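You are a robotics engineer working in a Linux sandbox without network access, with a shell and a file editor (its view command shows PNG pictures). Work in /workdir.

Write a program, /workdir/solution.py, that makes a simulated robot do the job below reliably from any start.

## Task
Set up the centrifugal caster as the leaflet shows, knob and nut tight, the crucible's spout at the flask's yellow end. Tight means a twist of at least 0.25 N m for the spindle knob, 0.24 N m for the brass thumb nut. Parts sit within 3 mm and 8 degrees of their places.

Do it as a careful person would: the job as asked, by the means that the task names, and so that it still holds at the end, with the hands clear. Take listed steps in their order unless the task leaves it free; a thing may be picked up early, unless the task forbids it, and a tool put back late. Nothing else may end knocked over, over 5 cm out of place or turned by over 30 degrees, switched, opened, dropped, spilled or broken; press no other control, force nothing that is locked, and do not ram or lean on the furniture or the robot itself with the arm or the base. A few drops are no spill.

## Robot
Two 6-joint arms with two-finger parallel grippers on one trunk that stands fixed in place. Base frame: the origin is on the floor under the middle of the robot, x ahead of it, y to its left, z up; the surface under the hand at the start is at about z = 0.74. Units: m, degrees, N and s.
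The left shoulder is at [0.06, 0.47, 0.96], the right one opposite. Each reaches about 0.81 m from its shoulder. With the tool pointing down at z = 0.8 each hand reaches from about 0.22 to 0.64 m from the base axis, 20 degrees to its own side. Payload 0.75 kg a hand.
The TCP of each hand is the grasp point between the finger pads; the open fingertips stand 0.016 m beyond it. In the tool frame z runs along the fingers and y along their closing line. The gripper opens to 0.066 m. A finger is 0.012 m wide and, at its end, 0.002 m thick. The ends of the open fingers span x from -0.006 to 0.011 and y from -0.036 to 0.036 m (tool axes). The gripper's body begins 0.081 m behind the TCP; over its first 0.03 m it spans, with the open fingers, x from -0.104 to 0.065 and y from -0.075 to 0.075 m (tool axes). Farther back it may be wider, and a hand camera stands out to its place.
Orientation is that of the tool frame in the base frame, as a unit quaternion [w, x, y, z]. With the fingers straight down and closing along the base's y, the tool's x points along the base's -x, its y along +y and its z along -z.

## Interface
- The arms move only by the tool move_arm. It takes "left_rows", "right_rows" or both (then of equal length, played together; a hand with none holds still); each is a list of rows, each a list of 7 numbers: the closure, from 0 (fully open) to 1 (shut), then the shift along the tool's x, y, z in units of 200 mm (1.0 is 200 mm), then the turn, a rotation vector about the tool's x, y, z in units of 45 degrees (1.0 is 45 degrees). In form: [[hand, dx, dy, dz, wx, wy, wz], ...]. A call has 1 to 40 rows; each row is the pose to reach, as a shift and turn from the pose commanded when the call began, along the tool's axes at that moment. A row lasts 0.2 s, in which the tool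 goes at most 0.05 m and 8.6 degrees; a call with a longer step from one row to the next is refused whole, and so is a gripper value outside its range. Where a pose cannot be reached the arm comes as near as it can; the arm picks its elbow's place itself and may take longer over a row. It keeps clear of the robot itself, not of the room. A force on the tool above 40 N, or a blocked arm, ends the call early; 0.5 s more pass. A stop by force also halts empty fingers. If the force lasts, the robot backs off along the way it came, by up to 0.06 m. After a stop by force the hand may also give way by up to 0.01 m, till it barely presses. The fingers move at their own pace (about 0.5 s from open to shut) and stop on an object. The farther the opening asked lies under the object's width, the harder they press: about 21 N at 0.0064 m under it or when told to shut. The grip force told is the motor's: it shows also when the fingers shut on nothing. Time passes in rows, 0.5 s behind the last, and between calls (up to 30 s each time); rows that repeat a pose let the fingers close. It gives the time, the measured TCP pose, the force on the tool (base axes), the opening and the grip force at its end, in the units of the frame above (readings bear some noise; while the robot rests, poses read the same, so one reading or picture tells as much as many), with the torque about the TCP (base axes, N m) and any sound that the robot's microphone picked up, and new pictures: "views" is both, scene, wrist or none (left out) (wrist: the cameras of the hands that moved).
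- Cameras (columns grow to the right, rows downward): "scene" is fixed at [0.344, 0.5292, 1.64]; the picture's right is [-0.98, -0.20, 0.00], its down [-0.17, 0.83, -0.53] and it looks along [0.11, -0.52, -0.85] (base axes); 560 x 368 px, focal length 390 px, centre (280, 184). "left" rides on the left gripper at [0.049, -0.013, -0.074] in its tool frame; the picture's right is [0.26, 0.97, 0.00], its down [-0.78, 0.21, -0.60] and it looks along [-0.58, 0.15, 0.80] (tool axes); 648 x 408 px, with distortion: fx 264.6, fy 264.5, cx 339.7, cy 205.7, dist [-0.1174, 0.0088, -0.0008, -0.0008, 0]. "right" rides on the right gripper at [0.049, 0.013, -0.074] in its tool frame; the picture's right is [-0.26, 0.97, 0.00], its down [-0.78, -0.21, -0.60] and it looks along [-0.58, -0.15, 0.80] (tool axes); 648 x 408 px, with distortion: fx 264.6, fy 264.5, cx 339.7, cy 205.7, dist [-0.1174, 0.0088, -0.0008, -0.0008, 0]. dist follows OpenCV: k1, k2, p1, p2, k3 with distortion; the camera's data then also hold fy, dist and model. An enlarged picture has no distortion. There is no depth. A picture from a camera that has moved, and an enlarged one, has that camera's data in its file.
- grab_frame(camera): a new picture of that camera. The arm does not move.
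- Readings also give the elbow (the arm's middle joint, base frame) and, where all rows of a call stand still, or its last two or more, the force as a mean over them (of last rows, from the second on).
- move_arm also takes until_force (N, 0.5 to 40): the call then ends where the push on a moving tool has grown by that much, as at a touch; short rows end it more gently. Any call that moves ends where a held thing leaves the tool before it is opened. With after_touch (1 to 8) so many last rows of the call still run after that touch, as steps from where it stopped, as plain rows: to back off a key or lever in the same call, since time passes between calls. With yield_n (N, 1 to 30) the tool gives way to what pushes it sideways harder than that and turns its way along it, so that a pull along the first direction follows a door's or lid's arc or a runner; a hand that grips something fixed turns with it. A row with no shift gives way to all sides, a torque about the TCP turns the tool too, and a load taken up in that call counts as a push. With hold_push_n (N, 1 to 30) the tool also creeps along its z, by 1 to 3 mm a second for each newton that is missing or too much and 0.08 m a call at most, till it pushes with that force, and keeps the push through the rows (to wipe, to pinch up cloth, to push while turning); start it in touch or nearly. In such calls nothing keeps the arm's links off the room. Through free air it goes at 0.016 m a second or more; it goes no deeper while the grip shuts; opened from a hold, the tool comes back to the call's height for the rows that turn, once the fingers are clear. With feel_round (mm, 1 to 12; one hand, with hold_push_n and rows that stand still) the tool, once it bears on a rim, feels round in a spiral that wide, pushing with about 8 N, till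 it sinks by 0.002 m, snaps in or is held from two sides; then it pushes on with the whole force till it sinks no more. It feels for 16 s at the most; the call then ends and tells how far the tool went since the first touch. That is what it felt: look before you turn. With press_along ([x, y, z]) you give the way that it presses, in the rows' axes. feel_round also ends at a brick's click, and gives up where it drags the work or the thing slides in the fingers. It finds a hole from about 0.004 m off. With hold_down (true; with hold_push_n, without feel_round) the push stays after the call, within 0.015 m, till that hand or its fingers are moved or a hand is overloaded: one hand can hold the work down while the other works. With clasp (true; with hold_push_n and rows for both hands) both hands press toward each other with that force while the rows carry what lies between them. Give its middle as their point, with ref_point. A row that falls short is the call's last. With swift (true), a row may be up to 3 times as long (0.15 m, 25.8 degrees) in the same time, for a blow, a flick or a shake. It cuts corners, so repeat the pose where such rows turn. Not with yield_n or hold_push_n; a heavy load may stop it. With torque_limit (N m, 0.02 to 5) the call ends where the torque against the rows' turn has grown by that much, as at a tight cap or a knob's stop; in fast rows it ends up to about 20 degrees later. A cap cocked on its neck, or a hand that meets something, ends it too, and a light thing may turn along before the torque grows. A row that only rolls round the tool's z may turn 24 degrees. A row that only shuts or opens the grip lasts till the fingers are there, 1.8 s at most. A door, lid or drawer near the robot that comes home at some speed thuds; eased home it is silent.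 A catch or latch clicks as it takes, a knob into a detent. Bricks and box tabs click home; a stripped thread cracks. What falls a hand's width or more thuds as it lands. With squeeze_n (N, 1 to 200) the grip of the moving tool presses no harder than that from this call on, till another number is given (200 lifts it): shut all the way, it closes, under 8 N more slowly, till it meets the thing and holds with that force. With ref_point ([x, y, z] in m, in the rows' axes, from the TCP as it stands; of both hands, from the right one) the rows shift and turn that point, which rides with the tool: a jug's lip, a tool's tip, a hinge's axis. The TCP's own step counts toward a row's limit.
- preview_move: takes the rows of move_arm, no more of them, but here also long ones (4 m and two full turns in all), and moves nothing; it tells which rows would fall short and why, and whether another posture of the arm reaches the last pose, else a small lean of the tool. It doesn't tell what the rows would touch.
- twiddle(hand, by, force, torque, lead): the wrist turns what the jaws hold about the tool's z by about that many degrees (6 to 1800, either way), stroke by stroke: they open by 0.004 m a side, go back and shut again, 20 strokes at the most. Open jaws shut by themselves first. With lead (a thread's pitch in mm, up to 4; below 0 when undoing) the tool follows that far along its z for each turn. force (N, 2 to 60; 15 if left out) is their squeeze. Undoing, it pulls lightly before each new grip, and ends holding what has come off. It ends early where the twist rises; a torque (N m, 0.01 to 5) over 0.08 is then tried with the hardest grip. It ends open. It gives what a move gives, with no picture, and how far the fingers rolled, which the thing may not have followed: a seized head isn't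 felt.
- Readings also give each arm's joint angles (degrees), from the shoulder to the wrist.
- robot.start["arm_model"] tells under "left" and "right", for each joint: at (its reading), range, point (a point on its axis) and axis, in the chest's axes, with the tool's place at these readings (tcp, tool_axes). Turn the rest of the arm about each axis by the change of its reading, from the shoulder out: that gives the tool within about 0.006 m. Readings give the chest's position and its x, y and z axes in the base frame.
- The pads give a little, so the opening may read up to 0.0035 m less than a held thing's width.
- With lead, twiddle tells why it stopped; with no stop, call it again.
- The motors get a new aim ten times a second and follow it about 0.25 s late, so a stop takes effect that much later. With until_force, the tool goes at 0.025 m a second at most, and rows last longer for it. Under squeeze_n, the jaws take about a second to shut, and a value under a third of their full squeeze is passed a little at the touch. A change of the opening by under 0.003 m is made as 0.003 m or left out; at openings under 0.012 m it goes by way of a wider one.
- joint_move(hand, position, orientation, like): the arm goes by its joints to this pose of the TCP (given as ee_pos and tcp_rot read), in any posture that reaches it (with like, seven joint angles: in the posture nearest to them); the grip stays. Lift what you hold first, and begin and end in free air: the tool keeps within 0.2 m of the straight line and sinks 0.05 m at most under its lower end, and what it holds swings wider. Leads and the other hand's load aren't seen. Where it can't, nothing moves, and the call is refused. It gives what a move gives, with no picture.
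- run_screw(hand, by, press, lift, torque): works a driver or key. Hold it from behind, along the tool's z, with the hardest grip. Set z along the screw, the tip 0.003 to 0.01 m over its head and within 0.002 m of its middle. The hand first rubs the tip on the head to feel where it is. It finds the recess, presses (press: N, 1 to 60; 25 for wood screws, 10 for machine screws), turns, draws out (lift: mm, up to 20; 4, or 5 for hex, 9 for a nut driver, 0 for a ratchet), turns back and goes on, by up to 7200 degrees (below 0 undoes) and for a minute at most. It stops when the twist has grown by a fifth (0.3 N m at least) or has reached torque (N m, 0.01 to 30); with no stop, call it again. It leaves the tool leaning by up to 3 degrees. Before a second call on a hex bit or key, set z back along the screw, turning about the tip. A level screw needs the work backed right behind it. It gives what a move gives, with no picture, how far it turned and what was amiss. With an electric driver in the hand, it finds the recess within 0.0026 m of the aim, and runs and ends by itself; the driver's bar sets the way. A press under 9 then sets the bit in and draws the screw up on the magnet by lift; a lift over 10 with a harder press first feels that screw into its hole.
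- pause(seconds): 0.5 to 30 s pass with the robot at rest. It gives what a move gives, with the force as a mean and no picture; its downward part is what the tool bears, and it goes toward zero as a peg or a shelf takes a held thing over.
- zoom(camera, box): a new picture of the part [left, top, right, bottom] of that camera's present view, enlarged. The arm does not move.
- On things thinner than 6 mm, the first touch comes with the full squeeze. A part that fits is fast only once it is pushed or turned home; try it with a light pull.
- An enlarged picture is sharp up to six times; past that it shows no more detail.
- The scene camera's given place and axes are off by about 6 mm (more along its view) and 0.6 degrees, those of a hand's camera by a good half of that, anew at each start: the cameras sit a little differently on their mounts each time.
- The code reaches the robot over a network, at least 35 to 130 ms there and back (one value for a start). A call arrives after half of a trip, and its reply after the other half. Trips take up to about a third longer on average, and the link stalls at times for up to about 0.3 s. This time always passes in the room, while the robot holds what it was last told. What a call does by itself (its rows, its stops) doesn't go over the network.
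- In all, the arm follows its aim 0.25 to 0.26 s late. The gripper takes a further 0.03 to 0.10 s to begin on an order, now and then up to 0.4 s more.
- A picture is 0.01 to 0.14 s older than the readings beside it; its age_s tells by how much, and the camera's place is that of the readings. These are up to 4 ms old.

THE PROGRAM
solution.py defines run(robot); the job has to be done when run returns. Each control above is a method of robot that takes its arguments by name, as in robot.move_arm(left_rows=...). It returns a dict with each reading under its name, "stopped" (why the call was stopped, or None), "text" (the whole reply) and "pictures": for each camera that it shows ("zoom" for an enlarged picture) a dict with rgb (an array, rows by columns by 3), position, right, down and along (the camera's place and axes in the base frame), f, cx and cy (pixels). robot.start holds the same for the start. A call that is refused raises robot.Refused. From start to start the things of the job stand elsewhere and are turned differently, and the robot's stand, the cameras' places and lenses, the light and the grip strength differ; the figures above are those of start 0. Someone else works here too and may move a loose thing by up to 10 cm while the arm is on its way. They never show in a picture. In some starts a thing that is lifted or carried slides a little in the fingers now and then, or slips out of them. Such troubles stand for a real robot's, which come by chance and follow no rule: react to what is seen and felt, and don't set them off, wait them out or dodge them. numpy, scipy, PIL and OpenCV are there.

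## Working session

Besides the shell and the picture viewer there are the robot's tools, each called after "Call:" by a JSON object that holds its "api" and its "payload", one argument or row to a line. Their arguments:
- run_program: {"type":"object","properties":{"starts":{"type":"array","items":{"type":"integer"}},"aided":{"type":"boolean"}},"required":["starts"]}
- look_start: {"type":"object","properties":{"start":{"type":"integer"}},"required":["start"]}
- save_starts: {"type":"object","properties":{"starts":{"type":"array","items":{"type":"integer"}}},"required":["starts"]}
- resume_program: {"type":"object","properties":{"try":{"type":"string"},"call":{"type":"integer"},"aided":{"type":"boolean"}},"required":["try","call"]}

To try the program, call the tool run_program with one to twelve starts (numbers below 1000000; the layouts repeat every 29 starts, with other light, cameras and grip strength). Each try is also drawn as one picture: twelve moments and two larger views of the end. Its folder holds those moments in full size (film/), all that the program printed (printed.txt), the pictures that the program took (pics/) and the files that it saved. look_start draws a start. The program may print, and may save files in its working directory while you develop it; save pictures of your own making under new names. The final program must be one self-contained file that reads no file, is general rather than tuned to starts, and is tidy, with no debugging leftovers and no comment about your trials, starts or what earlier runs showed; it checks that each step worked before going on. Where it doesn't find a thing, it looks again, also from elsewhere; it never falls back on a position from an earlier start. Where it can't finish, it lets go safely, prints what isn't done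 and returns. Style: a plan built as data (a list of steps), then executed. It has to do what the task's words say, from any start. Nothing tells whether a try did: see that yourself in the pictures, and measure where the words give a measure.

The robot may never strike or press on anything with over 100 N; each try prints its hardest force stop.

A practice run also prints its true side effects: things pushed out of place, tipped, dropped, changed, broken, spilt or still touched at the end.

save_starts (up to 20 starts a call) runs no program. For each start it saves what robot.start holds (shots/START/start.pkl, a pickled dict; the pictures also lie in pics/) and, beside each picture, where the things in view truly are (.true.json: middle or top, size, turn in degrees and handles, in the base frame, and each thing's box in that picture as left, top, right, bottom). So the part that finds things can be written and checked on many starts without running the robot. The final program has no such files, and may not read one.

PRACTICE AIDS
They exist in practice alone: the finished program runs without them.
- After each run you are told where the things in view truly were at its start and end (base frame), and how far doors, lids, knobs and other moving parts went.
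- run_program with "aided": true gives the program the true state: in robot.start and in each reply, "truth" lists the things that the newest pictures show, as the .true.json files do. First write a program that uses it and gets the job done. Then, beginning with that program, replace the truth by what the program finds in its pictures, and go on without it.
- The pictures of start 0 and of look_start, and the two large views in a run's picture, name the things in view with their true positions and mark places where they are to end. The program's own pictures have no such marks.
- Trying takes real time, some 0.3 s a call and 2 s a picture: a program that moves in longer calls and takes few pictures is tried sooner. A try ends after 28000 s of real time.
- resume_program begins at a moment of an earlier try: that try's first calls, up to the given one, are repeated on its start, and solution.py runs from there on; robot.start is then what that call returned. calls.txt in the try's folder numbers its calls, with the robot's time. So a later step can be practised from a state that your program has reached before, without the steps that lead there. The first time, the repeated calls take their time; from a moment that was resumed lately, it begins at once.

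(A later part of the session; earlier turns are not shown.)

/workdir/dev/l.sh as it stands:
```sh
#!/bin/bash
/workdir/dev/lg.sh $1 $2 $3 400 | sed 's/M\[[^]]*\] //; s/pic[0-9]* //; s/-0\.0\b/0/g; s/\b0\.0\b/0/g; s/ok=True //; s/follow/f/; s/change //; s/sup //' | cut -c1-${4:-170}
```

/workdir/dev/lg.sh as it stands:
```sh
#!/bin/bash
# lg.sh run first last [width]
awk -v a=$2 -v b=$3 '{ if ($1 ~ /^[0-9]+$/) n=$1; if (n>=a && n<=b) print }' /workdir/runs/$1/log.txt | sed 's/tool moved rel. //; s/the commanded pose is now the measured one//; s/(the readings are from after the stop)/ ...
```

```bash
cd /workdir; dev/l.sh 050_start125 110 168 230
```

```text
  110 r arm 0.69/398 (9.1 -2.9 -0.1)(0.5 -0.2 0.5)
  111 r f 4 to (368.7 -109.7 784.0) miss (-2.7 -1.4 -1.7)(-0.1 0.6 0.2) F(-3.2 -2.7 -0.1) gap 53.8/0
  112 r arm 0.97/323 (-0.1 7.1 -0.5)(-0.7 -0.2 0)
  113 r f 2 to (368.4 -118.9 764.0) miss (-0.2 0.8 1.9)(0.2 -0.2 0.2) F(2.1 0.8 -0.7) gap 53.8/0
  114 r arm 0.95/392 (0 0.2 0.4)(0 -0.1 -0.1)
  115 r f 3 to (368.7 -118.8 760.0) miss (-0.7 -0.3 -0.4)(0 0.3 -0.1) F(-0.2 -0.5 -0.5) gap 53.8/0
  116 r grip 0 F(0.1 -0.1 0) gap 40.3/27.6
  117 r f 3 to (368.3 -118.9 781.8) miss (1.1 1.6 -0.4)(0.2 -0.1 0.2) F(2.9 2.1 -5.8) gap 39.9/26.9
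  118 r held arm 0.88/452 (0.1 -0.4 0.4)(1.5 -0.3 -1.5) at (371.1 -89.1 761.4) tilt 2.2 true [[0.385, -0.088, 0.794] y-91.0 t2 z[0.759, 0.829]]
  119 r f 1 to (369.6 -117.2 781.4) miss (-0.1 -0.1 0)(-0.1 0.2 -0.1) F(-3.3 -3.2 -5.2) gap 39.9/27.2
  120 r f 7 to (474.4 -83.1 890.3) miss (3.2 2.2 2.0)(0.2 -0.2 -0.1) F(5.9 2.5 -5.7) gap 39.9/26.8
  121 r held arm 0.88/448 (2.1 -0.2 2.8)(1.2 -0.2 -0.9) at (486.4 -54.0 868.6) tilt 1.7 true [[0.496, -0.052, 0.901] y-106.0 t2 z[0.867, 0.936]]
  121 r base ok=False 1.00/25 (0 0 0)(0 0 0)
  122 r f 6 to (511.2 -57.1 880.8) miss (1.1 1.0 2.6)(0.3 -0.4 -0.2) F(-2.8 -1.0 -5.1) gap 39.9/26.7
  123 r held arm 0.88/447 (0 0.1 -0.2)(-0.1 -0.1 -0.1) at (520.2 -29.3 859.9) tilt 0.6 true [[0.53, -0.027, 0.893] y-106.0 t1 z[0.859, 0.926]]
  123 r base 0.95/97 (2.1 -1.2 0)(-0.1 -0.3 0)
  124 r f 8 to (534.3 -40.8 870.8) miss (1.0 1.1 1.5)(0.4 -0.3 0.1) F(-2.7 -2.0 -5.0) gap 39.9/26.8
  125 r held arm 0.88/372 (0.1 -0.1 -0.1)(-0.1 0 0.2) at (543.1 -12.9 848.7) tilt 0.4 true [[0.551, -0.01, 0.881] y-106.0 t0 z[0.847, 0.915]]
  125 r base 0.86/121 (-0.3 0.4 -1.0)(0 0.1 0)
  126 r rub 3.5 (0.7 1.5 7.2)->(1.5 1.8 -2.6) tilt 1.9 F(4.5 3.6 -4.6) gap 39.9/27.0
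  127 r held arm 0.92/267 (-4.1 -0.1 -2.8)(0.2 -11.0 0.1) at (543.6 -10.9 842.7) tilt 12.7 true [[0.549, -0.014, 0.872] y-106.0 t13 z[0.803, 0.94]]
  127 r base 0.78/141 (0 -1.2 1.2)(-0.1 -0.1 0)
  128 r f 4 to (534.9 -38.1 870.2) miss (1.0 1.9 5.9)(0.4 -0.3 0.1) F(-11.9 -7.7 -6.1) gap 39.9/27.3
  129 r held arm 0.89/353 (-0.1 0 0.1)(0.1 -0.1 -0.2) at (543.1 -11.9 852.3) tilt 0.7 true [[0.551, -0.008, 0.884] y-106.0 t1 z[0.849, 0.918]]
  129 r base 0.88/150 (-0.7 0.9 -1.5)(0.1 0 0.1)
  130 r rub 4.5 (2.3 4.7 10.3)->(0.9 1.1 -5.8) tilt 0.3 F(-2.7 -1.5 -5.1) gap 39.9/26.3
  131 r held arm 0.91/227 (-4.7 0 -4.4)(-0.1 -14.7 0.1) at (541.5 -12.5 840.8) tilt 14.9 true [[0.548, -0.017, 0.869] y-107.0 t15 z[0.795, 0.943]]
  131 r base 0.84/226 (0.1 -1.0 1.1)(0 0 -0.2)
  132 r f 5 to (532.8 -37.5 866.9) miss (1.1 2.1 3.6)(0.4 -0.6 0) F(-9.6 -6.7 -7.0) gap 39.9/27.1
  133 r held arm 0.92/288 (0 0 0.1)(-0.2 0 0.1) at (543.3 -11.8 849.5) tilt 10.9 true [[0.547, -0.012, 0.878] y-106.0 t11 z[0.818, 0.939]]
  133 r base 0.85/192 (-0.4 0.2 -0.2)(0 0 0)
  134 r rub 3.0 (0.9 2.5 8.8)->(0.3 0.5 -7.8) tilt 10.6 F(6.3 5.6 -4.0) gap 39.9/27.4
  135 r held arm 0.85/230 (-1.5 0.1 -2.7)(-0.2 -6.7 0) at (542.2 -13.2 835.4) tilt 16.7 true [[0.546, -0.017, 0.862] y-105.0 t17 z[0.783, 0.941]]
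  135 r base 0.87/229 (0 0 -0.1)(0 0.1 -0.1)
  136 r rub 3.5 (0.2 0.9 0)->(1.7 0.6 3.3) tilt 15.8 F(-11.1 -10.1 -5.1) gap 39.9/26.9
  137 r held arm 0.81/209 (-1.6 -0.5 -5.5)(3.0 -11.3 -0.1) at (543.3 -13.8 844.1) tilt 27.2 true [[0.545, -0.021, 0.865] y-103.0 t29 z[0.757, 0.972]]
  137 r base 0.88/220 (0.1 0 0)(0 0 0)
  138 r f 6 to (534.0 -33.8 863.8) miss (-2.2 -2.1 -8.0)(8.0 -8.6 0.3) F(13.0 11.6 -1.7) gap 39.9/27.4
  139 r held arm 0.84/271 (-1.1 0.5 -0.2)(-3.0 -4.3 -0.2) at (541.8 -12.7 842.4) tilt 29.2 true [[0.542, -0.021, 0.863] y-102.0 t30 z[0.754, 0.971]]
  139 r base 0.86/228 (0 -0.1 -0.1)(0 0 0)
  140 r rub 6.0 (1.9 3.4 1.8)->(-25.6 -25.2 -5.8) tilt 15.6 F(-4.4 -3.0 -3.2) gap 39.9/27.0
  141 r held arm 0.82/262 (2.2 0.3 -11.8)(0.2 -10.9 -0.6) at (511.8 -43.7 847.6) tilt 25.9 true [[0.514, -0.051, 0.869] y-102.0 t27 z[0.767, 0.972]]
  141 r base 0.73/126 (-0.3 0 -1.4)(-0.1 0.1 0.1)
  142 r f 20 to (536.2 -29.1 856.6) miss (-44.7 -49.1 -53.9)(2.5 -3.2 0.5) F(8.0 8.9 16.4) gap 39.9/27.4
  143 r held arm 0.87/297 (0.3 -0.3 0.2)(-0.1 2.1 0.6) at (498.1 -63.3 792.9) tilt 17.3 true [[0.5, -0.066, 0.82] y-105.0 t18 z[0.743, 0.897]]
  143 r base 0.78/245 (0.3 -1.0 0.7)(0 0.1 -0.1)
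  144 r rub 4.0 (-42.9 -49.4 0)->(-46.0 -46.8 -0.6) tilt 15.7 F(-7.8 -7.5 -3.1) gap 39.9/26.8
  145 r held arm 0.89/280 (0.5 -0.2 -1.9)(1.1 -1.9 0.7) at (495.5 -61.9 795.1) tilt 18.1 true [[0.498, -0.065, 0.821] y-105.0 t19 z[0.741, 0.901]]
  145 r base 0.80/243 (0.2 -0.4 0.1)(0 0 0)
fit the arm: the arm has come down beside its seat
== RECOVER: call 145 t=247.5
  146 l grip 62 F(-2.0 -0.1 -0.7) gap 61.7/0
   STOPPED move_arm stopped in row 13 (right hand): the arm was blocked; 
  147 r f 6 to (489.4 -77.5 862.2) miss (-8.2 -8.3 -63.2)(-4.0 3.8 0.2) F(-6.8 -6.4 -4.0) gap 39.9/27.1
fit the arm: the right arm stopped: stopped in row 13 (right hand): the arm was blocked; 
== RECOVER: call 147 t=251.7
  148 l grip 66 F(0.7 0.6 0.1) gap 65.7/0
   STOPPED move_arm stopped in row 6 (right hand): the force on the tool passed its limit at 40 N ; 
  149 r f 6 to (480.9 -85.9 858.5) miss (-2.7 -2.8 -60.6)(-2.1 2.1 -0.1) F(-4.9 -4.6 -3.1) gap 39.9/27.6
fit the arm: the right arm stopped: stopped in row 6 (right hand): the force on the tool passed its limit at 40 N ; 
== RECOVER: call 149 t=254.5
   STOPPED move_arm stopped in row 5 (right hand): the force on the tool passed its limit at 40 N ; 
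  150 r f 6 to (478.1 -88.9 857.5) miss (-1.3 -0.8 -60.4)(-1.6 1.5 0.2) F(-4.1 -3.3 -1.8) gap 39.9/27.0
fit the arm: the right arm stopped: stopped in row 5 (right hand): the force on the tool passed its limit at 40 N ; 
== RECOVER: call 150 t=256.1
   STOPPED move_arm stopped in row 7 (right hand): the force on the tool passed its limit at 40 N ; 
  151 r f 6 to (476.6 -89.9 856.6) miss (-4.5 -4.2 -59.0)(-2.2 2.4 0.1) F(-3.9 -3.9 -3.6) gap 39.9/26.8
fit the arm: the right arm stopped: stopped in row 7 (right hand): the force on the tool passed its limit at 40 N ; 
== RECOVER: call 151 t=257.9
   STOPPED move_arm stopped in row 7 (right hand): the force on the tool passed its limit at 40 N ; 
  152 r f 6 to (472.0 -94.2 857.3) miss (-3.7 -4.0 -59.4)(-2.2 2.2 0.2) F(-3.9 -4.4 -4.2) gap 39.9/27.0
fit the arm: the right arm stopped: stopped in row 7 (right hand): the force on the tool passed its limit at 40 N ; 
== RECOVER: call 152 t=259.7
   STOPPED move_arm stopped in row 6 (right hand): the force on the tool passed its limit at 40 N ; 
  153 r f 6 to (468.1 -98.4 857.6) miss (-3.6 -4.4 -60.5)(-2.2 2.0 0.2) F(-1.3 -1.3 -3.1) gap 39.9/27.0
fit the arm: the right arm stopped: stopped in row 6 (right hand): the force on the tool passed its limit at 40 N ; 
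== RECOVER: call 153 t=261.5
   STOPPED move_arm stopped in row 7 (right hand): the arm was blocked; 
  154 r f 6 to (464.3 -102.9 856.8) miss (-3.9 -3.9 -57.2)(-2.0 2.1 0.2) F(4.6 3.2 -2.9) gap 39.9/26.8
fit the arm: the right arm stopped: stopped in row 7 (right hand): the arm was blocked; 
== RECOVER: call 154 t=263.4
   STOPPED move_arm stopped in row 8 (right hand): the arm was blocked; 
  155 r f 6 to (460.3 -107.0 859.3) miss (-3.5 -3.6 -48.1)(-2.2 2.2 -0.2) F(0.2 1.0 -3.0) gap 39.9/26.3
fit the arm: the right arm stopped: stopped in row 8 (right hand): the arm was blocked; 
== RECOVER: call 155 t=265.4
   STOPPED move_arm stopped in row 6 (right hand): the force on the tool passed its limit at 40 N ; 
  156 r f 6 to (456.5 -110.9 870.8) miss (-4.7 -4.6 -64.4)(-2.8 2.9 0.4) F(-0.7 -0.2 -3.7) gap 39.9/27.3
fit the arm: the right arm stopped: stopped in row 6 (right hand): the force on the tool passed its limit at 40 N ; 
== RECOVER: call 156 t=267.3
   STOPPED move_arm stopped in row 4 (right hand): the arm was blocked; 
  157 r f 6 to (451.6 -115.7 866.0) miss (-8.4 -7.8 -72.5)(-3.1 3.0 0.1) F(5.4 4.9 -3.9) gap 39.9/27.3
== RECOVER: call 157 t=268.7
  158 r f 6 to (443.2 -123.5 853.5) miss (3.0 1.7 15.8)(1.0 -0.8 -0.3) F(8.2 8.5 -4.6) gap 39.9/26.2
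  159 JUMP
  160 r f 1 to (445.9 -121.9 868.1) miss (0.2 0 -1.3)(0.4 -0.3 0.1) F(9.4 9.6 -3.2) gap 39.9/27.1
  161 r f 7 to (356.7 -62.6 772.1) miss (-1.6 0 2.0)(-0.3 -0.1 0) F(-6.6 -9.4 -5.0) gap 39.9/27.0
  162 r held arm 0.87/295 (0.2 -0.1 -0.6)(-0.2 -1.7 -0.3) at (358.5 -50.1 762.7) tilt 1.4 true [[0.367, -0.048, 0.793] y-105.0 t2 z[0.755, 0.832]]
  163 r f 7 to (356.6 -62.3 749.9) miss (0.2 0.2 7.3)(0.8 -0.8 0) F(3.1 5.6 0.4) gap 39.9/26.8
  164 r grip 50 F(-7.6 -11.0 0) gap 49.8/0
  165 r f 3 to (357.7 -60.3 790.8) miss (0 -0.5 0)(-0.2 0.2 0.2) F(-6.4 -8.5 -1.8) gap 49.8/0.1
  166 r arm 0.69/347 (1.9 2.1 -2.0)(0 0 0)
  167 l f 5 to (280.0 420.0 1060.0) miss (-1.1 -1.1 0.6)(0.1 0 -0.2) F(-1.1 0.2 -1.1) gap 65.7/0.1
  168 r f 22 to (280.0 -420.0 1060.0) miss (-0.6 -1.3 0.1)(-0.1 0 0.2) F(0.3 0.5 -0.1) gap 49.8/0.1
```

```bash
cd /workdir; cat src/j_plan.py
```

```text
# ------------------------------------------------------------------ the plan

# seat: the part's place on the base or the arm; thread: how far over it the part is left, to be screwed down;
# entries: how far over that it meets a pin or a rim; loose: no pin centres it; aside: from how far to the side
# it comes, where it would hide its seat; swing: how far it may be turned above its last pin. In mm, degrees, N m.
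Task = namedtuple("Task", "action part on seat entries loose aside swing thread twist",
                  defaults=[None, None, (), False, 0, 0, 0, 0])
PLAN = [
    Task("locate", "base"),
    Task("find", "parts"),
    Task("make room for", "arm"),
    Task("fit", "arm", "base", (0, 0, 62), entries=[38, 35, 9], aside=70, swing=24),
    Task("fit", "collar", "base", (0, 0, 74), entries=[26]),
    Task("square", "arm", "base", (0, 0, 62)),
    Task("fit", "knob", "base", (0, 0, 84), entries=[7], thread=9),
    Task("tighten", "knob", "base", (0, 0, 84), entries=[16], twist=0.25),
    Task("fit", "large weight", "arm", (-120, 0, 12), entries=[52.5]),
    Task("fit", "large weight", "arm", (-120, 0, 24), entries=[40.5]),
    Task("fit", "small weight", "arm", (-120, 0, 36), entries=[28.5]),
    Task("fit", "nut", "arm", (-120, 0, 48), entries=[9.5], thread=7),
    Task("tighten", "nut", "arm", (-120, 0, 48), entries=[16.5], twist=0.24),
    Task("fit", "cradle", "arm", (142, 0, 12), entries=[7]),
    Task("fit", "carriage", "arm", (68, 0, 12), entries=[7]),
    Task("fit", "crucible", "arm", (68, 0, 20), entries=[8], loose=True),
    Task("fit", "flask", "arm", (142, 0, 21), entries=[45, 32], loose=True),
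]
FITS = [task for task in PLAN if task.action == "fit"]
ATTEMPTS = 10
TIPPING = 68 * DEG


class Job(Fitter):
    def seat_of(self, task):
        return Seat(self.base if task.on == "base" else self.rotor, pose((task.seat + UP * task.thread) * MM),
                    np.array(task.entries) * MM, task.loose, task.aside * MM, task.swing * DEG)

    def part_for(self, task):
        """A loose part of the kind that the step needs. What has gone missing is searched for first, on the
        bench and on its seat, beginning where it was last."""
        seat = self.seat_of(task)
        if any(seat.catches(part.T) for part in self.lost):
            self.search_seat(task.part, seat)
        self.search_lost()
        self.search_seat(task.part, seat)
        parts = [part for part in self.loose if part.name == task.part]
        if not parts:
            raise Trouble(f"no {task.part} is to be seen")
        return min(parts, key=lambda part: norm((part.T - seat.T)[:3, 3]))

    def search_lost(self):
        """Look for the parts that have gone missing, and set those upright that have fallen over."""
        for _ in range(3):
            for part in list(self.lost):
                if not self.survey([part.name], part.T[:3, 3]):
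                    self.lost.remove(part)
            fallen = [part for part in self.loose if part.name in FALLS]
            if not fallen:
                return
            for part in fallen:
                self.tip_up(part)

    def tip_up(self, part):
        """Give a fallen part most of a quarter turn and let it go on an edge, so that it tips onto its next face."""
        shoulder, on_edge = self.hands_by(part.T[:3, 3])[0].shoulder, part.shape.on_edge(ry(TIPPING))
        spots = sorted(((cost + 20 * abs(norm(T[:2, 3] - shoulder[:2]) - 0.42), T)
                        for cost, T in free_poses(self, part)), key=itemgetter(0))
        goal = min((T @ on_edge for _, T in spots[:24] + [(0, part.T)]),
                   key=lambda goal: [best_move(self, part, start, goal).cost for start in (part.T, None)])
        move = self.ready_move(part, goal)
        hand = move.hand
        print(f"tipping up the {part.name}")
        self.grab(part, move)
        self.lift(hand)
        self.travel(hand, raised(move.goal, 0.02) @ inv(part.T))
        self.lower_anywhere(hand)
        self.miss(part)
        hand.follow(hand.line(hand.T @ pose(-0.05 * UP), 0.01), free=False)

    def ready_move(self, part, goal, lift=0.04, caught=False):
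        """The move that takes the part to a goal, after laying it down elsewhere if that helps.
        One that is caught on its pin is taken from there if at all possible."""
        ideal = best_move(self, part, None, goal, lift)
        for tolerance in (3, 5, 7, np.inf, np.inf) if ideal.hand else ():
            self.draw_out(part)
            direct = best_move(self, part, part.T, goal, lift)
            if direct.cost < ideal.cost + tolerance or direct.hand and caught:
                return direct
            detour = stopover(self, part, pickups(self, part), ideal)
            if not detour.hand and direct.cost > ideal.cost + 7:
                detour = stopover(self, part, pickups(self, part, 400), ideal)
                detour = detour if detour.hand else self.cleared_stopover(part, ideal)
            if direct.hand and not detour.hand:
                return direct
            detour = detour if detour.hand else stopover(self, part, pickups(self, part), toward=ideal.hand)
            if detour.hand:
                self.shift(part, detour)
        self.miss(part)
        raise Trouble(f"no grasp takes the {part.name} to its place")

    def draw_out(self, part):
        """Slide a part that cannot be picked up to a better place."""
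        move = NO_MOVE if part.T[2, 3] > BENCH + 0.03 or pickups(self, part, 1) else slide_for(self, part)
        if move.hand:
            self.slide(part, move)

    def cleared_stopover(self, part, then):
        """A stopover that is made free by laying the parts there aside."""
        others = [other for other in self.loose if other is not part and other.name not in ("arm", "flask")]
        firsts = pickups(self, part, 400)
        with self.imagine(without=others):
            wanted = stopover(self, part, firsts, then)
        if not wanted.hand:
            return wanted
        kept_free = Body(part.name, wanted.goal)
        for other in others:
            if part.shape.distance(apply(inv(wanted.goal) @ other.T, other.shape.skin)) < 0.025:
                firsts = pickups(self, other)
                self.obstacles.append(kept_free)
                aside = stopover(self, other, firsts)
                self.obstacles.pop()
                if aside.hand:
                    self.shift(other, aside)
        return stopover(self, part, pickups(self, part, 400), then)

    def put_on(self, part, seat):
        """Take a part to its seat and see that it sits there."""
        move = self.ready_move(part, seat.T, seat.entries[0] + 0.03, seat.catches(part.T))
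        hand, seat = move.hand, seat._replace(place=inv(seat.anchor.T) @ move.goal)
        self.grab(part, move)
        try:
            self.mount(hand, seat)
        except Trouble as trouble:
            fell_on = part.held and not hand.holds() and norm(seat.miss(hand)[:2]) < 0.01
            if not (fell_on or part.held and seat.catches(hand.T @ part.T) and not seat.loose):
                raise
            print(f"fit the {part.name}: {trouble}")
            self.let_go(hand)
            self.recover()
        self.inspect(hand, part, seat, seat.bears(part.T) and not seat.loose)
        if not seat.bears(part.T):
            raise Trouble(f"the {part.name} does not sit right")

    def attach(self, part):
        """Count a part as one with the arm from now on."""
        self.loose = [other for other in self.loose if other is not part]
        if self.rotor:
            self.rotor.shape = self.rotor.shape.joined(part.shape, inv(self.rotor.T) @ part.T)
        else:
            self.rotor = part

    @contextmanager
    def imagine(self, tasks=(), without=()):
        """For a while, think of these steps, from the first on, as done and of these parts as gone."""
        loose, rotor = self.loose, self.rotor
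        self.loose = [part for part in loose if part not in without]
        for task in tasks:
            self.attach(Body(task.part, self.seat_of(task).T))
        yield
        self.loose, self.rotor = loose, rotor

    # -------------------------------------------------------------- the steps

    def locate(self, _):
        self.base = None
        for hand in self.hands:
            hand.jump(joints_for(hand.shoulder, hand.home))
        self.find_base()

    def find(self, _):
        wanted = Counter(task.part for task in FITS) - Counter(part.name for part in self.loose)
        missing = self.survey(sorted(wanted.elements(), key=lambda name: -KINDS[name].patch[4]))
        if missing:
            raise Trouble("not to be seen: " + ", ".join(missing))
        self.find_leaflet()

    def make_room_for(self, _):
        """Move away the parts that would be hard to get at once the arm is on."""
        self.search_lost()
        arm = [part for part in self.loose if part.name == "arm"]
        for part in [part for part in self.loose if part not in arm]:
            number = max(k for k, task in enumerate(FITS) if task.part == part.name)
            with self.imagine(FITS[:number], arm):
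                later = best_move(self, part, part.T, None)
            if later.cost < 1 and not later.grasp.slant:
                continue
            self.draw_out(part)
            firsts = pickups(self, part)
            if firsts and (later.cost > firsts[0].cost + 1 or later.grasp.slant):
                with self.imagine(FITS[:number]):
                    detour = stopover(self, part, firsts, best_move(self, part, None, self.seat_of(FITS[number]).T))
                if detour.hand:
                    self.shift(part, detour)

    def fit(self, task):
        seat, part = self.seat_of(task), self.part_for(task)
        if not seat.bears(part.T):
            self.put_on(part, seat)
        if not task.thread:
            self.attach(part)

    def square(self, task):
        self.nudge_arm(self.seat_of(task).T)

    def tighten(self, task):
        part = self.part_for(task)
        self.screw(part, self.seat_of(task), task.twist)
        self.attach(part)

    # -------------------------------------------------------------- when a step goes wrong

    def recover(self):
        """Get the hands free of whatever they touch, and lay down what they hold."""
        for hand in self.hands:
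            if hand.held and not hand.holds():
                self.miss(hand.held)
            if not hand.held:
                hand.grip(min(WIDEST, hand.gap + 0.012))
            if hand.T[2, 3] < 1.0 and not (self.base and self.passes(hand, hand.T, 0.019)):
                hand.rise(0.06, 0.01)
            hand.renew_aim()
            if hand.held:
                self.put_aside(hand)

    def carry_out(self, task):
        """Do a step, trying again where it goes wrong. Gives whether it is done."""
        for attempt in range(ATTEMPTS):
            try:
                if attempt:
                    self.recover()
                getattr(self, task.action.replace(" ", "_"))(task)
                return True
            except (Trouble, self.robot.Refused) as trouble:
                print(f"{task.action} the {task.part}: {trouble}")
        return False

    def withdraw(self):
        for attempt in range(5):
            with suppress(Trouble, self.robot.Refused):
                for hand in self.hands:
                    if hand.held and attempt > 2:
                        self.lower_anywhere(hand)
                self.recover()
                for hand in self.hands:
                    self.travel(hand, hand.home)
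                return


def run(robot):
    job = Job(robot)
    left = list(dropwhile(job.carry_out, PLAN))
    job.withdraw()
    print("Not done: " + "; ".join(f"{task.action} the {task.part}" for task in left) if left
          else "The caster is set up.")
```

```bash
cd /workdir; cat src/i_skills.py
```

```text
# ------------------------------------------------------------------ the skills

PITCH = 1.5 * MM
PLAY = slack(0.4, 0.2, 0.1, 1.5)
JOINT_DRAG = 0.15
# Tries at getting a part onto a pin: how far short of the pin it is aimed, how wide it sweeps, how deep it presses.
RUBS = np.array([(0, 3.5, 5.5), (2.5, 4.5, 6.5), (0, 3, 8), (3, 6, 6), (1, 4, 9), (2, 8, 7)]) * MM


class Seat(namedtuple("Seat", "anchor place entries loose aside swing")):
    """A part's place on the base or the arm, and the way there as the plan gives it."""

    @property
    def T(self):
        return self.anchor.T @ self.place

    def turned(self, angle):
        return self._replace(place=self.place @ pose(R=rz(angle)))

    def holding(self, hand, height, short=0.0):
        """The tool's pose that holds its part at this height over the seat, or so much nearer to the shoulder."""
        tool = self.T @ pose(UP * height) @ inv(hand.held.T)
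        return pose(short * unit((hand.shoulder - wrist_of(tool)) * (1, 1, 0))) @ tool

    def miss(self, hand):
        return between(self.T, hand.T @ hand.held.T)

    def catches(self, T):
        """Whether a part at T is on the seat's pin or within its rim."""
        miss = between(self.T, T)
        return norm(miss[:2]) < 6 * MM and -0.01 < miss[2] < self.entries[0] - 3 * MM

    def bears(self, T):
        """Whether a part at T sits on the seat; one that is down on its pins is centred by them."""
        miss = between(self.T, T)
        return norm(miss[:2]) < (2.5 if self.loose else 5) * MM and abs(miss[2]) < 3 * MM and norm(miss[3:]) < 6 * DEG

    def mishaps(self):
        """Groups of poses in which a part may be stuck over the seat: tilted, or swung round its first pin."""
        stuck = [[self.T @ pose(UP * height, tilt) for tilt in [np.eye(3)] + tilts(8, 10, 22)]
                 for height in np.arange(0, self.entries[0] + 6 * MM, 5 * MM)]
        swung = [[self.T @ pose(UP * height * MM, ry(tilt * DEG) @ rz(yaw * DEG)) for yaw in range(0, 360, 5)]
                 for height, tilt in ((5, -10), (0, 0), (9, 0)) if self.swing]
        return swung + stuck


class Fitter(Workplace):
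    """Takes parts from the bench and puts them on the caster."""

    # -------------------------------------------------------------- taking and letting go

    def approach(self, hand, part, grasp):
        self.set_jaws(hand, grasp.opening)
        tight = [height for height in np.arange(0.06, 0.15, 0.02)
                 if min(self.clearance(hand, backed(part.T, grasp, height), grasp.opening, part)) < 0.012]
        self.travel(hand, backed(part.T, grasp, max(tight, default=0.04) + 0.02))
        if tight:
            self.look_at_caster(hand, self.rotor or self.base, hand.T[:3, 3], 0.012)
        for height, near, doubt in ((60, 15, 15), (24, 4, 5), (4, 3, 3)):
            hand.go(backed(part.T, grasp, height * MM), near * MM, near * MM, 0.01)
            if not self.sight(hand, part, doubt * MM):
                self.miss(part)
                raise Trouble(f"the {part.name} is not where it was")
        hand.go(part.T @ grasp.G, 1.5 * MM, 1.2 * MM, 3 * MM)
        if norm(between(hand.T, part.T @ grasp.G)[:3]) > 4 * MM:
            raise Trouble(f"the fingers do not get to the {part.name}")

    def pinch(self, hand, part, grasp):
        hand.grip(0.0)
        if abs(hand.gap + 1 * MM - grasp.width) > 3.5 * MM:
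            raise Trouble(f"the fingers missed the {part.name}")

    def grab(self, part, move):
        hand, grasp = move.hand, move.grasp
        try:
            self.approach(hand, part, grasp)
            self.pinch(hand, part, grasp)
        except Trouble:
            self.misgrasps[part.name, hand, grasp.width] += part in self.loose
            raise
        middle = apply(inv(hand.T) @ part.T @ grasp.G, PAD)
        part.T, part.held = pose((0, -middle[1], 0)) @ inv(hand.T) @ part.T, True
        hand.held, hand.grasp, hand.load = part, grasp, part.load

    def lift(self, hand):
        part, grasp, lying = hand.held, hand.grasp, hand.T @ hand.held.T
        away = backed(hand.T @ inv(grasp.G), grasp, 0.04 if grasp.slant else 0.022)
        hand.follow(hand.line(away, 8 * MM), free=False)
        if hand.T[2, 3] < away[2, 3] - 0.013 and hand.effort(hand.q, hand.load) > 0.88:
            hand.strength *= min(hand.effort(hand.q, hand.load), 0.98)
            self.set_down(hand, flattened(hand.T @ part.T, lying[2, 3]))
            raise Trouble(f"the {part.name} is too heavy to lift from there")
        self.check_held(hand)
        if norm(apply(part.T @ grasp.G, PAD) - PAD) > 0.01:
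            self.set_down(hand, lying)
            raise Trouble(f"the {part.name} has slid in the fingers")

    def check_held(self, hand):
        near = apply(hand.held.T, hand.held.shape.skin)
        self.find_held(hand, hand.picture(near[norm(near) < 0.1], 8 * MM))

    def let_go(self, hand):
        hand.grip(release_opening(hand.grasp))
        hand.empty()

    def lay_down(self, hand, goal):
        self.travel(hand, raised(goal, 0.02) @ inv(hand.held.T))
        leeway = 7 * MM
        try:
            self.check_held(hand)
        except Trouble:
            if not hand.holds():
                raise
            leeway = 0.025
        self.set_down(hand, goal, leeway)

    def set_down(self, hand, goal, leeway=7 * MM):
        part = hand.held
        hand.follow(hand.line(raised(goal, -2 * MM) @ inv(part.T), 4 * MM), free=False)
        if apply(hand.T @ part.T, part.shape.corners)[:, 2].min() > goal[2, 3] + leeway:
            self.obstacles.append(Body(part.name, goal))
            raise Trouble(f"something lies where the {part.name} was to be laid")
        self.let_go(hand)
        part.T = flattened(part.T, goal[2, 3])
        hand.rise(0.03, 0.01)
        if not self.sight(hand, part, 8 * MM):
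            self.miss(part)
            raise Trouble(f"the {part.name} did not stay where it was laid")

    def shift(self, part, move):
        """Take a part to another place on the bench."""
        self.grab(part, move)
        self.lift(move.hand)
        self.lay_down(move.hand, move.goal)

    def slide(self, part, move):
        """Draw a part nearer while the bench bears most of it."""
        self.grab(part, move)
        move.hand.load *= 0.35
        self.set_down(move.hand, move.goal)

    def put_aside(self, hand):
        grasp = hand.grasp._replace(G=inv(hand.held.T))
        move = stopover(self, Body(hand.held.name, hand.T @ hand.held.T), [Move(0, hand, grasp, None)])
        if not move.hand:
            raise Trouble(f"there is no place to lay the {hand.held.name} down")
        self.lay_down(hand, move.goal)

    def lower_anywhere(self, hand):
        """Let the held part down onto whatever is under it."""
        while apply(hand.T @ hand.held.T, hand.held.shape.corners)[:, 2].min() > BENCH + 3 * MM:
            height = hand.T[2, 3]
            hand.rise(-6 * MM)
            if hand.T[2, 3] > height - 2 * MM:
                break
        self.let_go(hand)

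    # -------------------------------------------------------------- putting parts on the caster

    def caster(self):
        return {self.base: slack(), self.rotor: PLAY} if self.rotor else {self.base: slack()}

    def around(self, hand, body, spot):
        """Points of a body near a spot, and as far from it as it takes to see some past what is held."""
        skin = apply(body.T, body.shape.skin)
        shown = apply(body.T, outline(hand.view, hand.T, body, self.screens(hand))[0])
        return np.vstack([skin[norm(skin - spot) < 0.07], shown[norm(shown - spot).argsort()[:90]]])

    def look_at_caster(self, hand, body, spot, doubt):
        focus = self.around(hand, body, spot)
        return len(focus) > 0 and self.look(hand, {body: None, **self.caster()}, doubt, focus)

    def look_at_seat(self, hand, seat, doubt):
        return self.look_at_caster(hand, seat.anchor, seat.T[:3, 3], doubt)

    def hover(self, hand, seat):
        """Bring the held part over its seat, coming from the shoulder's side and looking on the way."""
        self.travel(hand, hand.eased(seat.holding(hand, seat.entries[0] + 0.03, seat.aside + 3 * MM)))
        seen = self.look_at_seat(hand, seat, 0.012)
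        for height, short, near, pace in ((17, 0.4 * seat.aside, 4, 8), (7, 0, 2.5, 4)):
            hand.go(seat.holding(hand, seat.entries[0] + height * MM, short), near * MM, 4 * MM, pace * MM, 3)
            seen |= self.look_at_seat(hand, seat, near * MM if seen else 0.012)
        if not (seen or seat.aside):
            raise Trouble(f"the caster's {seat.anchor.name} does not show as it should")

    def bring(self, hand, seat, height):
        heights = np.linspace(seat.miss(hand)[2], height, len(hand.line(seat.holding(hand, height), 2.5 * MM)) + 1)
        hand.follow([hand.eased(seat.holding(hand, z)) for z in heights[1:]], free=False)

    def enter(self, hand, seat):
        """Get the held part onto each pin, and past each rim, that it meets on its way down."""
        ways, tries = [(0, 0, 0)] * 3 * seat.loose + list(RUBS), Counter()
        while True:
            miss = seat.miss(hand)
            ahead = seat.entries[seat.entries < miss[2] + 7 * MM * norm(miss[3:5]) + 2.5 * MM]
            first = len(ahead) == len(seat.entries)
            if not first and norm(miss[:2]) > 7 * MM:
                raise Trouble(f"the {hand.held.name} has come down beside its seat")
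            if not len(ahead):
                return
            entry = ahead[0]
            if tries[entry] == len(ways) or tries[entry] > 1 and not first and norm(miss[3:5]) > 7 * DEG:
                raise Trouble(f"the {hand.held.name} does not go on")
            if tries[entry] and miss[2] > entry - 1.8 * MM or miss[2] > entry + 9 * MM:
                self.bring(hand, seat, entry + 6 * MM)
                self.look_at_seat(hand, seat, 2 * MM)
            short, radius, press = ways[tries[entry]]
            if radius:
                height = min(seat.miss(hand)[2], entry + 0.5 * MM)
                hand.rub(seat.holding(hand, height, short * first), hand.held.T[:3, 3], radius, press)
            else:
                self.bring(hand, seat, entry - 6 * MM)
            self.look_at_seat(hand, seat, 2 * MM)
            tries[entry] += 1

    def easiest_swing(self, hand, seat):
        """How far the held part is best turned from its seat on the way onto its first pin."""
        def cost(angle):
            tool = seat.turned(angle).holding(hand, seat.entries[0] + 0.02)
            strain = strain_at(hand, hand.grasp, tool @ hand.held.T, 0.0, hand.load)
            return strain + 2 * abs(angle) if self.passes(hand, tool, 0.015) else np.inf

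        return seat.swing and min((seat.swing * k / 3 for k in (0, 1, -1, 2, -2, 3, -3)), key=cost)

    def swing_back(self, hand, seat, swing):
        """Get the held part down its first pin, turned as it is, and turn it back above the last."""
        turned = seat.turned(swing)._replace(entries=seat.entries[:-1])
        height = seat.entries[-1] + (5 if abs(swing) < 2 * seat.swing else 15) * MM
        self.enter(hand, turned)
        self.bring(hand, turned, height)
        self.look_at_seat(hand, seat, 2 * MM)
        for angles in np.linspace(swing, 0, round(abs(swing) / (8 * DEG)) * 8).reshape(-1, 8):
            hand.follow([hand.eased(seat.turned(angle).holding(hand, height)) for angle in angles], free=False)
            self.look_at_seat(hand, seat, 2 * MM)

    def lower(self, hand, seat):
        """Lower the held part onto its seat, a piece at a time, working it loose where it sticks."""
        lowest = 0.0 if seat.loose else -2 * MM
        for _ in range(8):
            height = max(seat.miss(hand)[2] - 0.016, lowest)
            self.bring(hand, seat, height)
            if seat.miss(hand)[2] > height + 6 * MM:
                hand.rub(seat.holding(hand, seat.miss(hand)[2]), hand.held.T[:3, 3], *RUBS[0, 1:])
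                self.look_at_seat(hand, seat, 2 * MM)
            if seat.miss(hand)[2] < (3 if height == lowest else 1.5) * MM:
                return

    def centre(self, hand, seat):
        """Lift the held part and set it down again till it is in the middle of its seat."""
        for near in np.linspace(0.9, 1.8, 8) * MM:
            self.look_at_seat(hand, seat, 2 * MM)
            if norm(seat.miss(hand)[:2]) < near:
                return
            hand.follow([raised(hand.T, 3 * MM)] + [seat.holding(hand, height * MM) for height in (4, 4, 4, 2, 0.5)],
                        free=False)

    def mount(self, hand, seat):
        """Put the held part on its seat and let go."""
        swing = seat.miss(hand)[5]
        if not seat.catches(hand.T @ hand.held.T):
            self.lift(hand)
            swing = self.easiest_swing(hand, seat)
            self.hover(hand, seat.turned(swing))
        if seat.swing:
            self.swing_back(hand, seat, swing)
        self.enter(hand, seat)
        self.lower(hand, seat)
        if seat.loose:
            self.centre(hand, seat)
        self.let_go(hand)

    def inspect(self, hand, part, seat, pinned=False):
        """Rise till a part shows on its seat, or till two looks agree on where it is stuck or tilted.
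        Of one that was let go down on its pins, fewer edges will do."""
        free, astray = {part: slack(2, 3, 2, 6 * (part.kind.symmetry < ROUND)), **self.caster()}, []
        guesses, foot = [[part.T]] + seat.mishaps(), part.shape.skin[norm(part.shape.skin) < 0.04]
        for _ in range(5):
            hand.rise(0.025, 6 * MM)
            part.T, screens = seat.T, self.screens(hand)
            if not in_sight(hand.view, hand.T, part, screens, 0.4):
                continue
            self.look_at_seat(hand, seat, 4 * MM)
            focus = np.vstack([apply(seat.T, part.shape.corners), self.around(hand, seat.anchor, seat.T[:3, 3])])
            if (self.look(hand, free, 3 * MM, focus) or pinned and part.support > 0.3) and seat.bears(part.T):
                return
            focus = np.vstack([focus, apply(raised(seat.T, seat.entries[0]), part.shape.corners)])
            picture = hand.picture(apply(inv(hand.T), focus), 0.015)
            settle(picture, hand.T, part, [[T] for T in astray] + guesses, screens, 0.015)
            if apply(inv(seat.T) @ part.T, foot)[:, 2].min() > -3.5 * MM and self.measure(hand, picture, free, 6):
                if seat.bears(part.T) or any(norm(apply(part.T - T, foot)).mean() < 4 * MM for T in astray):
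                    return
                astray.append(part.T)
        part.T = seat.T
        self.miss(part)
        raise Trouble(f"the {part.name} does not show on its seat")

    def search_seat(self, name, seat):
        """If a part of this name has gone missing, look whether it is on its seat."""
        spot, part = seat.T[:3, 3], next((part for part in self.lost if part.name == name), None)
        views = [view for hand in self.hands_by(spot) if part for view in self.views_of(hand, spot)[:1]]
        for hand, _ in self.pictures(views):
            self.look_at_seat(hand, seat, 0.012)
            self.lost.remove(part)
            self.loose.append(part)
            with suppress(Trouble):
                return self.inspect(hand, part, seat)

    def nudge_arm(self, goal):
        """Turn the arm to the middle of its play on the drive pin, by shutting the fingers on its rod."""
        def skew(doubt):
            focus = apply(self.base.T, self.base.shape.corners)
            seen = self.look(hand, {self.rotor: None, **self.caster()}, doubt, focus)
            return seen * abs(between(goal, self.rotor.T)[5])

        on_rod = [grasp for grasp in grasps("arm", True) if grasp.G[0, 3] < -0.1 and abs(grasp.G[1, 1]) > 0.9]
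        options = [Move(grasp.cost + strain_at(hand, grasp, goal), hand, grasp, goal)
                   for hand, grasp in product(self.hands, on_rod)
                   if min(self.clearance(hand, self.rotor.T @ grasp.G, grasp.opening)) > 5 * MM]
        cost, hand, grasp, _ = min(options, key=itemgetter(0), default=NO_MOVE)
        if cost == np.inf:
            return
        self.set_jaws(hand, grasp.opening)
        self.travel(hand, backed(goal, grasp, 0.06))
        for doubt in (12, 2, 2, 2):
            if skew(doubt * MM) < 0.45 * DEG:
                break
            hand.go(self.rotor.T @ grasp.G, 3 * MM, 6 * MM, 8 * MM)
            skew(4 * MM)
            hand.go(goal @ grasp.G, 0.7 * MM)
            hand.grip(0.0)
            hand.grip(grasp.opening)
            self.rotor.T = goal
        hand.rise(0.03, 0.01)

    # -------------------------------------------------------------- turning a thread

    def stroke_for(self, part, seat):
        """The hand, the grasp and the arc round the part's axis for the longest easy stroke."""
        best, yaws = (0.0, None, None, None), np.arange(-24, 24) * 7.5 * DEG
        for hand, lean in product(self.hands, LEANS[LEANS > 0]):
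            grasp = grasp_for(PINCHES[part.name][0], 0.0, lean)
            arc = []
            for yaw in yaws:
                easy = strain_at(hand, grasp, pose(part.T[:3, 3], rz(yaw))) < 3 and \
                    crowding(self, hand, part, grasp, pose(seat.T[:3, 3], rz(yaw)), False) < 2.5
                arc = (arc + [yaw])[-17:] if easy else []
                worth = len(arc) - 2 * grasp.cost
                if len(arc) > 3 and (worth > best[0] or not best[1]):
                    best = worth, hand, grasp, (arc[-1], arc[0])
        if not best[1]:
            raise Trouble(f"no hand can turn the {part.name}")
        return best[1:]

    def swing(self, hand, part, grasp, first, last):
        """Take the hand round the part's axis. Gives the twist against it at the end."""
        yaws = np.linspace(first, last, int(abs(last - first) / (7.6 * DEG)) + 2)[1:]
        aims, _ = hand.leads([hand.readings_for(pose(part.T[:3, 3], rz(yaw)) @ grasp.G) for yaw in yaws])
        hand.send(aims + aims[-1:] * 2)
        return hand.reply[hand.side + "_ft_torque"][2]

    def screw(self, part, seat, twist):
        """Turn a knob or nut down its thread, stroke by stroke, till it takes more than this twist."""
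        hand, grasp, (first, last) = self.stroke_for(part, seat)
        self.approach(hand, part, grasp._replace(G=inv(part.T) @ pose(part.T[:3, 3], rz(first)) @ grasp.G))
        readings, peaks = [], 0
        for _ in range(int(10 * 2 * np.pi / (first - last))):
            self.look(hand, {part: slack(0.3, 2, 0.1, 15), **self.caster()}, 3 * MM)
            near = between(seat.T, part.T)[2] < 2 * MM
            self.pinch(hand, part, grasp)
            drag = np.clip(np.percentile(readings, 30), 0.05, 0.25) if len(readings) > 4 else JOINT_DRAG
            yaw, felt = first, [0.0]
            while yaw > last + DEG and min(felt[-2:]) < 1.8 * twist:
                here, yaw = yaw, max(last, yaw - (4 if peaks or max(felt) > 0.08 else 15) * DEG) if near else last
                felt.append(self.swing(hand, part, grasp, here, yaw) - drag)
            hand.grip(grasp.opening)
            readings += [felt[1] + drag] * (not near)
            peaks += near * min(2, sum(torque > 1.05 * twist for torque in felt))
            if near and min(felt[-2:]) > 1.8 * twist or peaks >= 6:
                hand.rise(0.025, 6 * MM)
                return
            part.T = part.T @ pose(UP * PITCH * (yaw - first) / (2 * np.pi), rz(yaw - first))
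            self.swing(hand, part, grasp, yaw, first)
            hand.go(pose(part.T[:3, 3], rz(first)) @ grasp.G, 2 * MM, 2 * MM, 3 * MM)
        raise Trouble(f"the {part.name} does not get tight")
```

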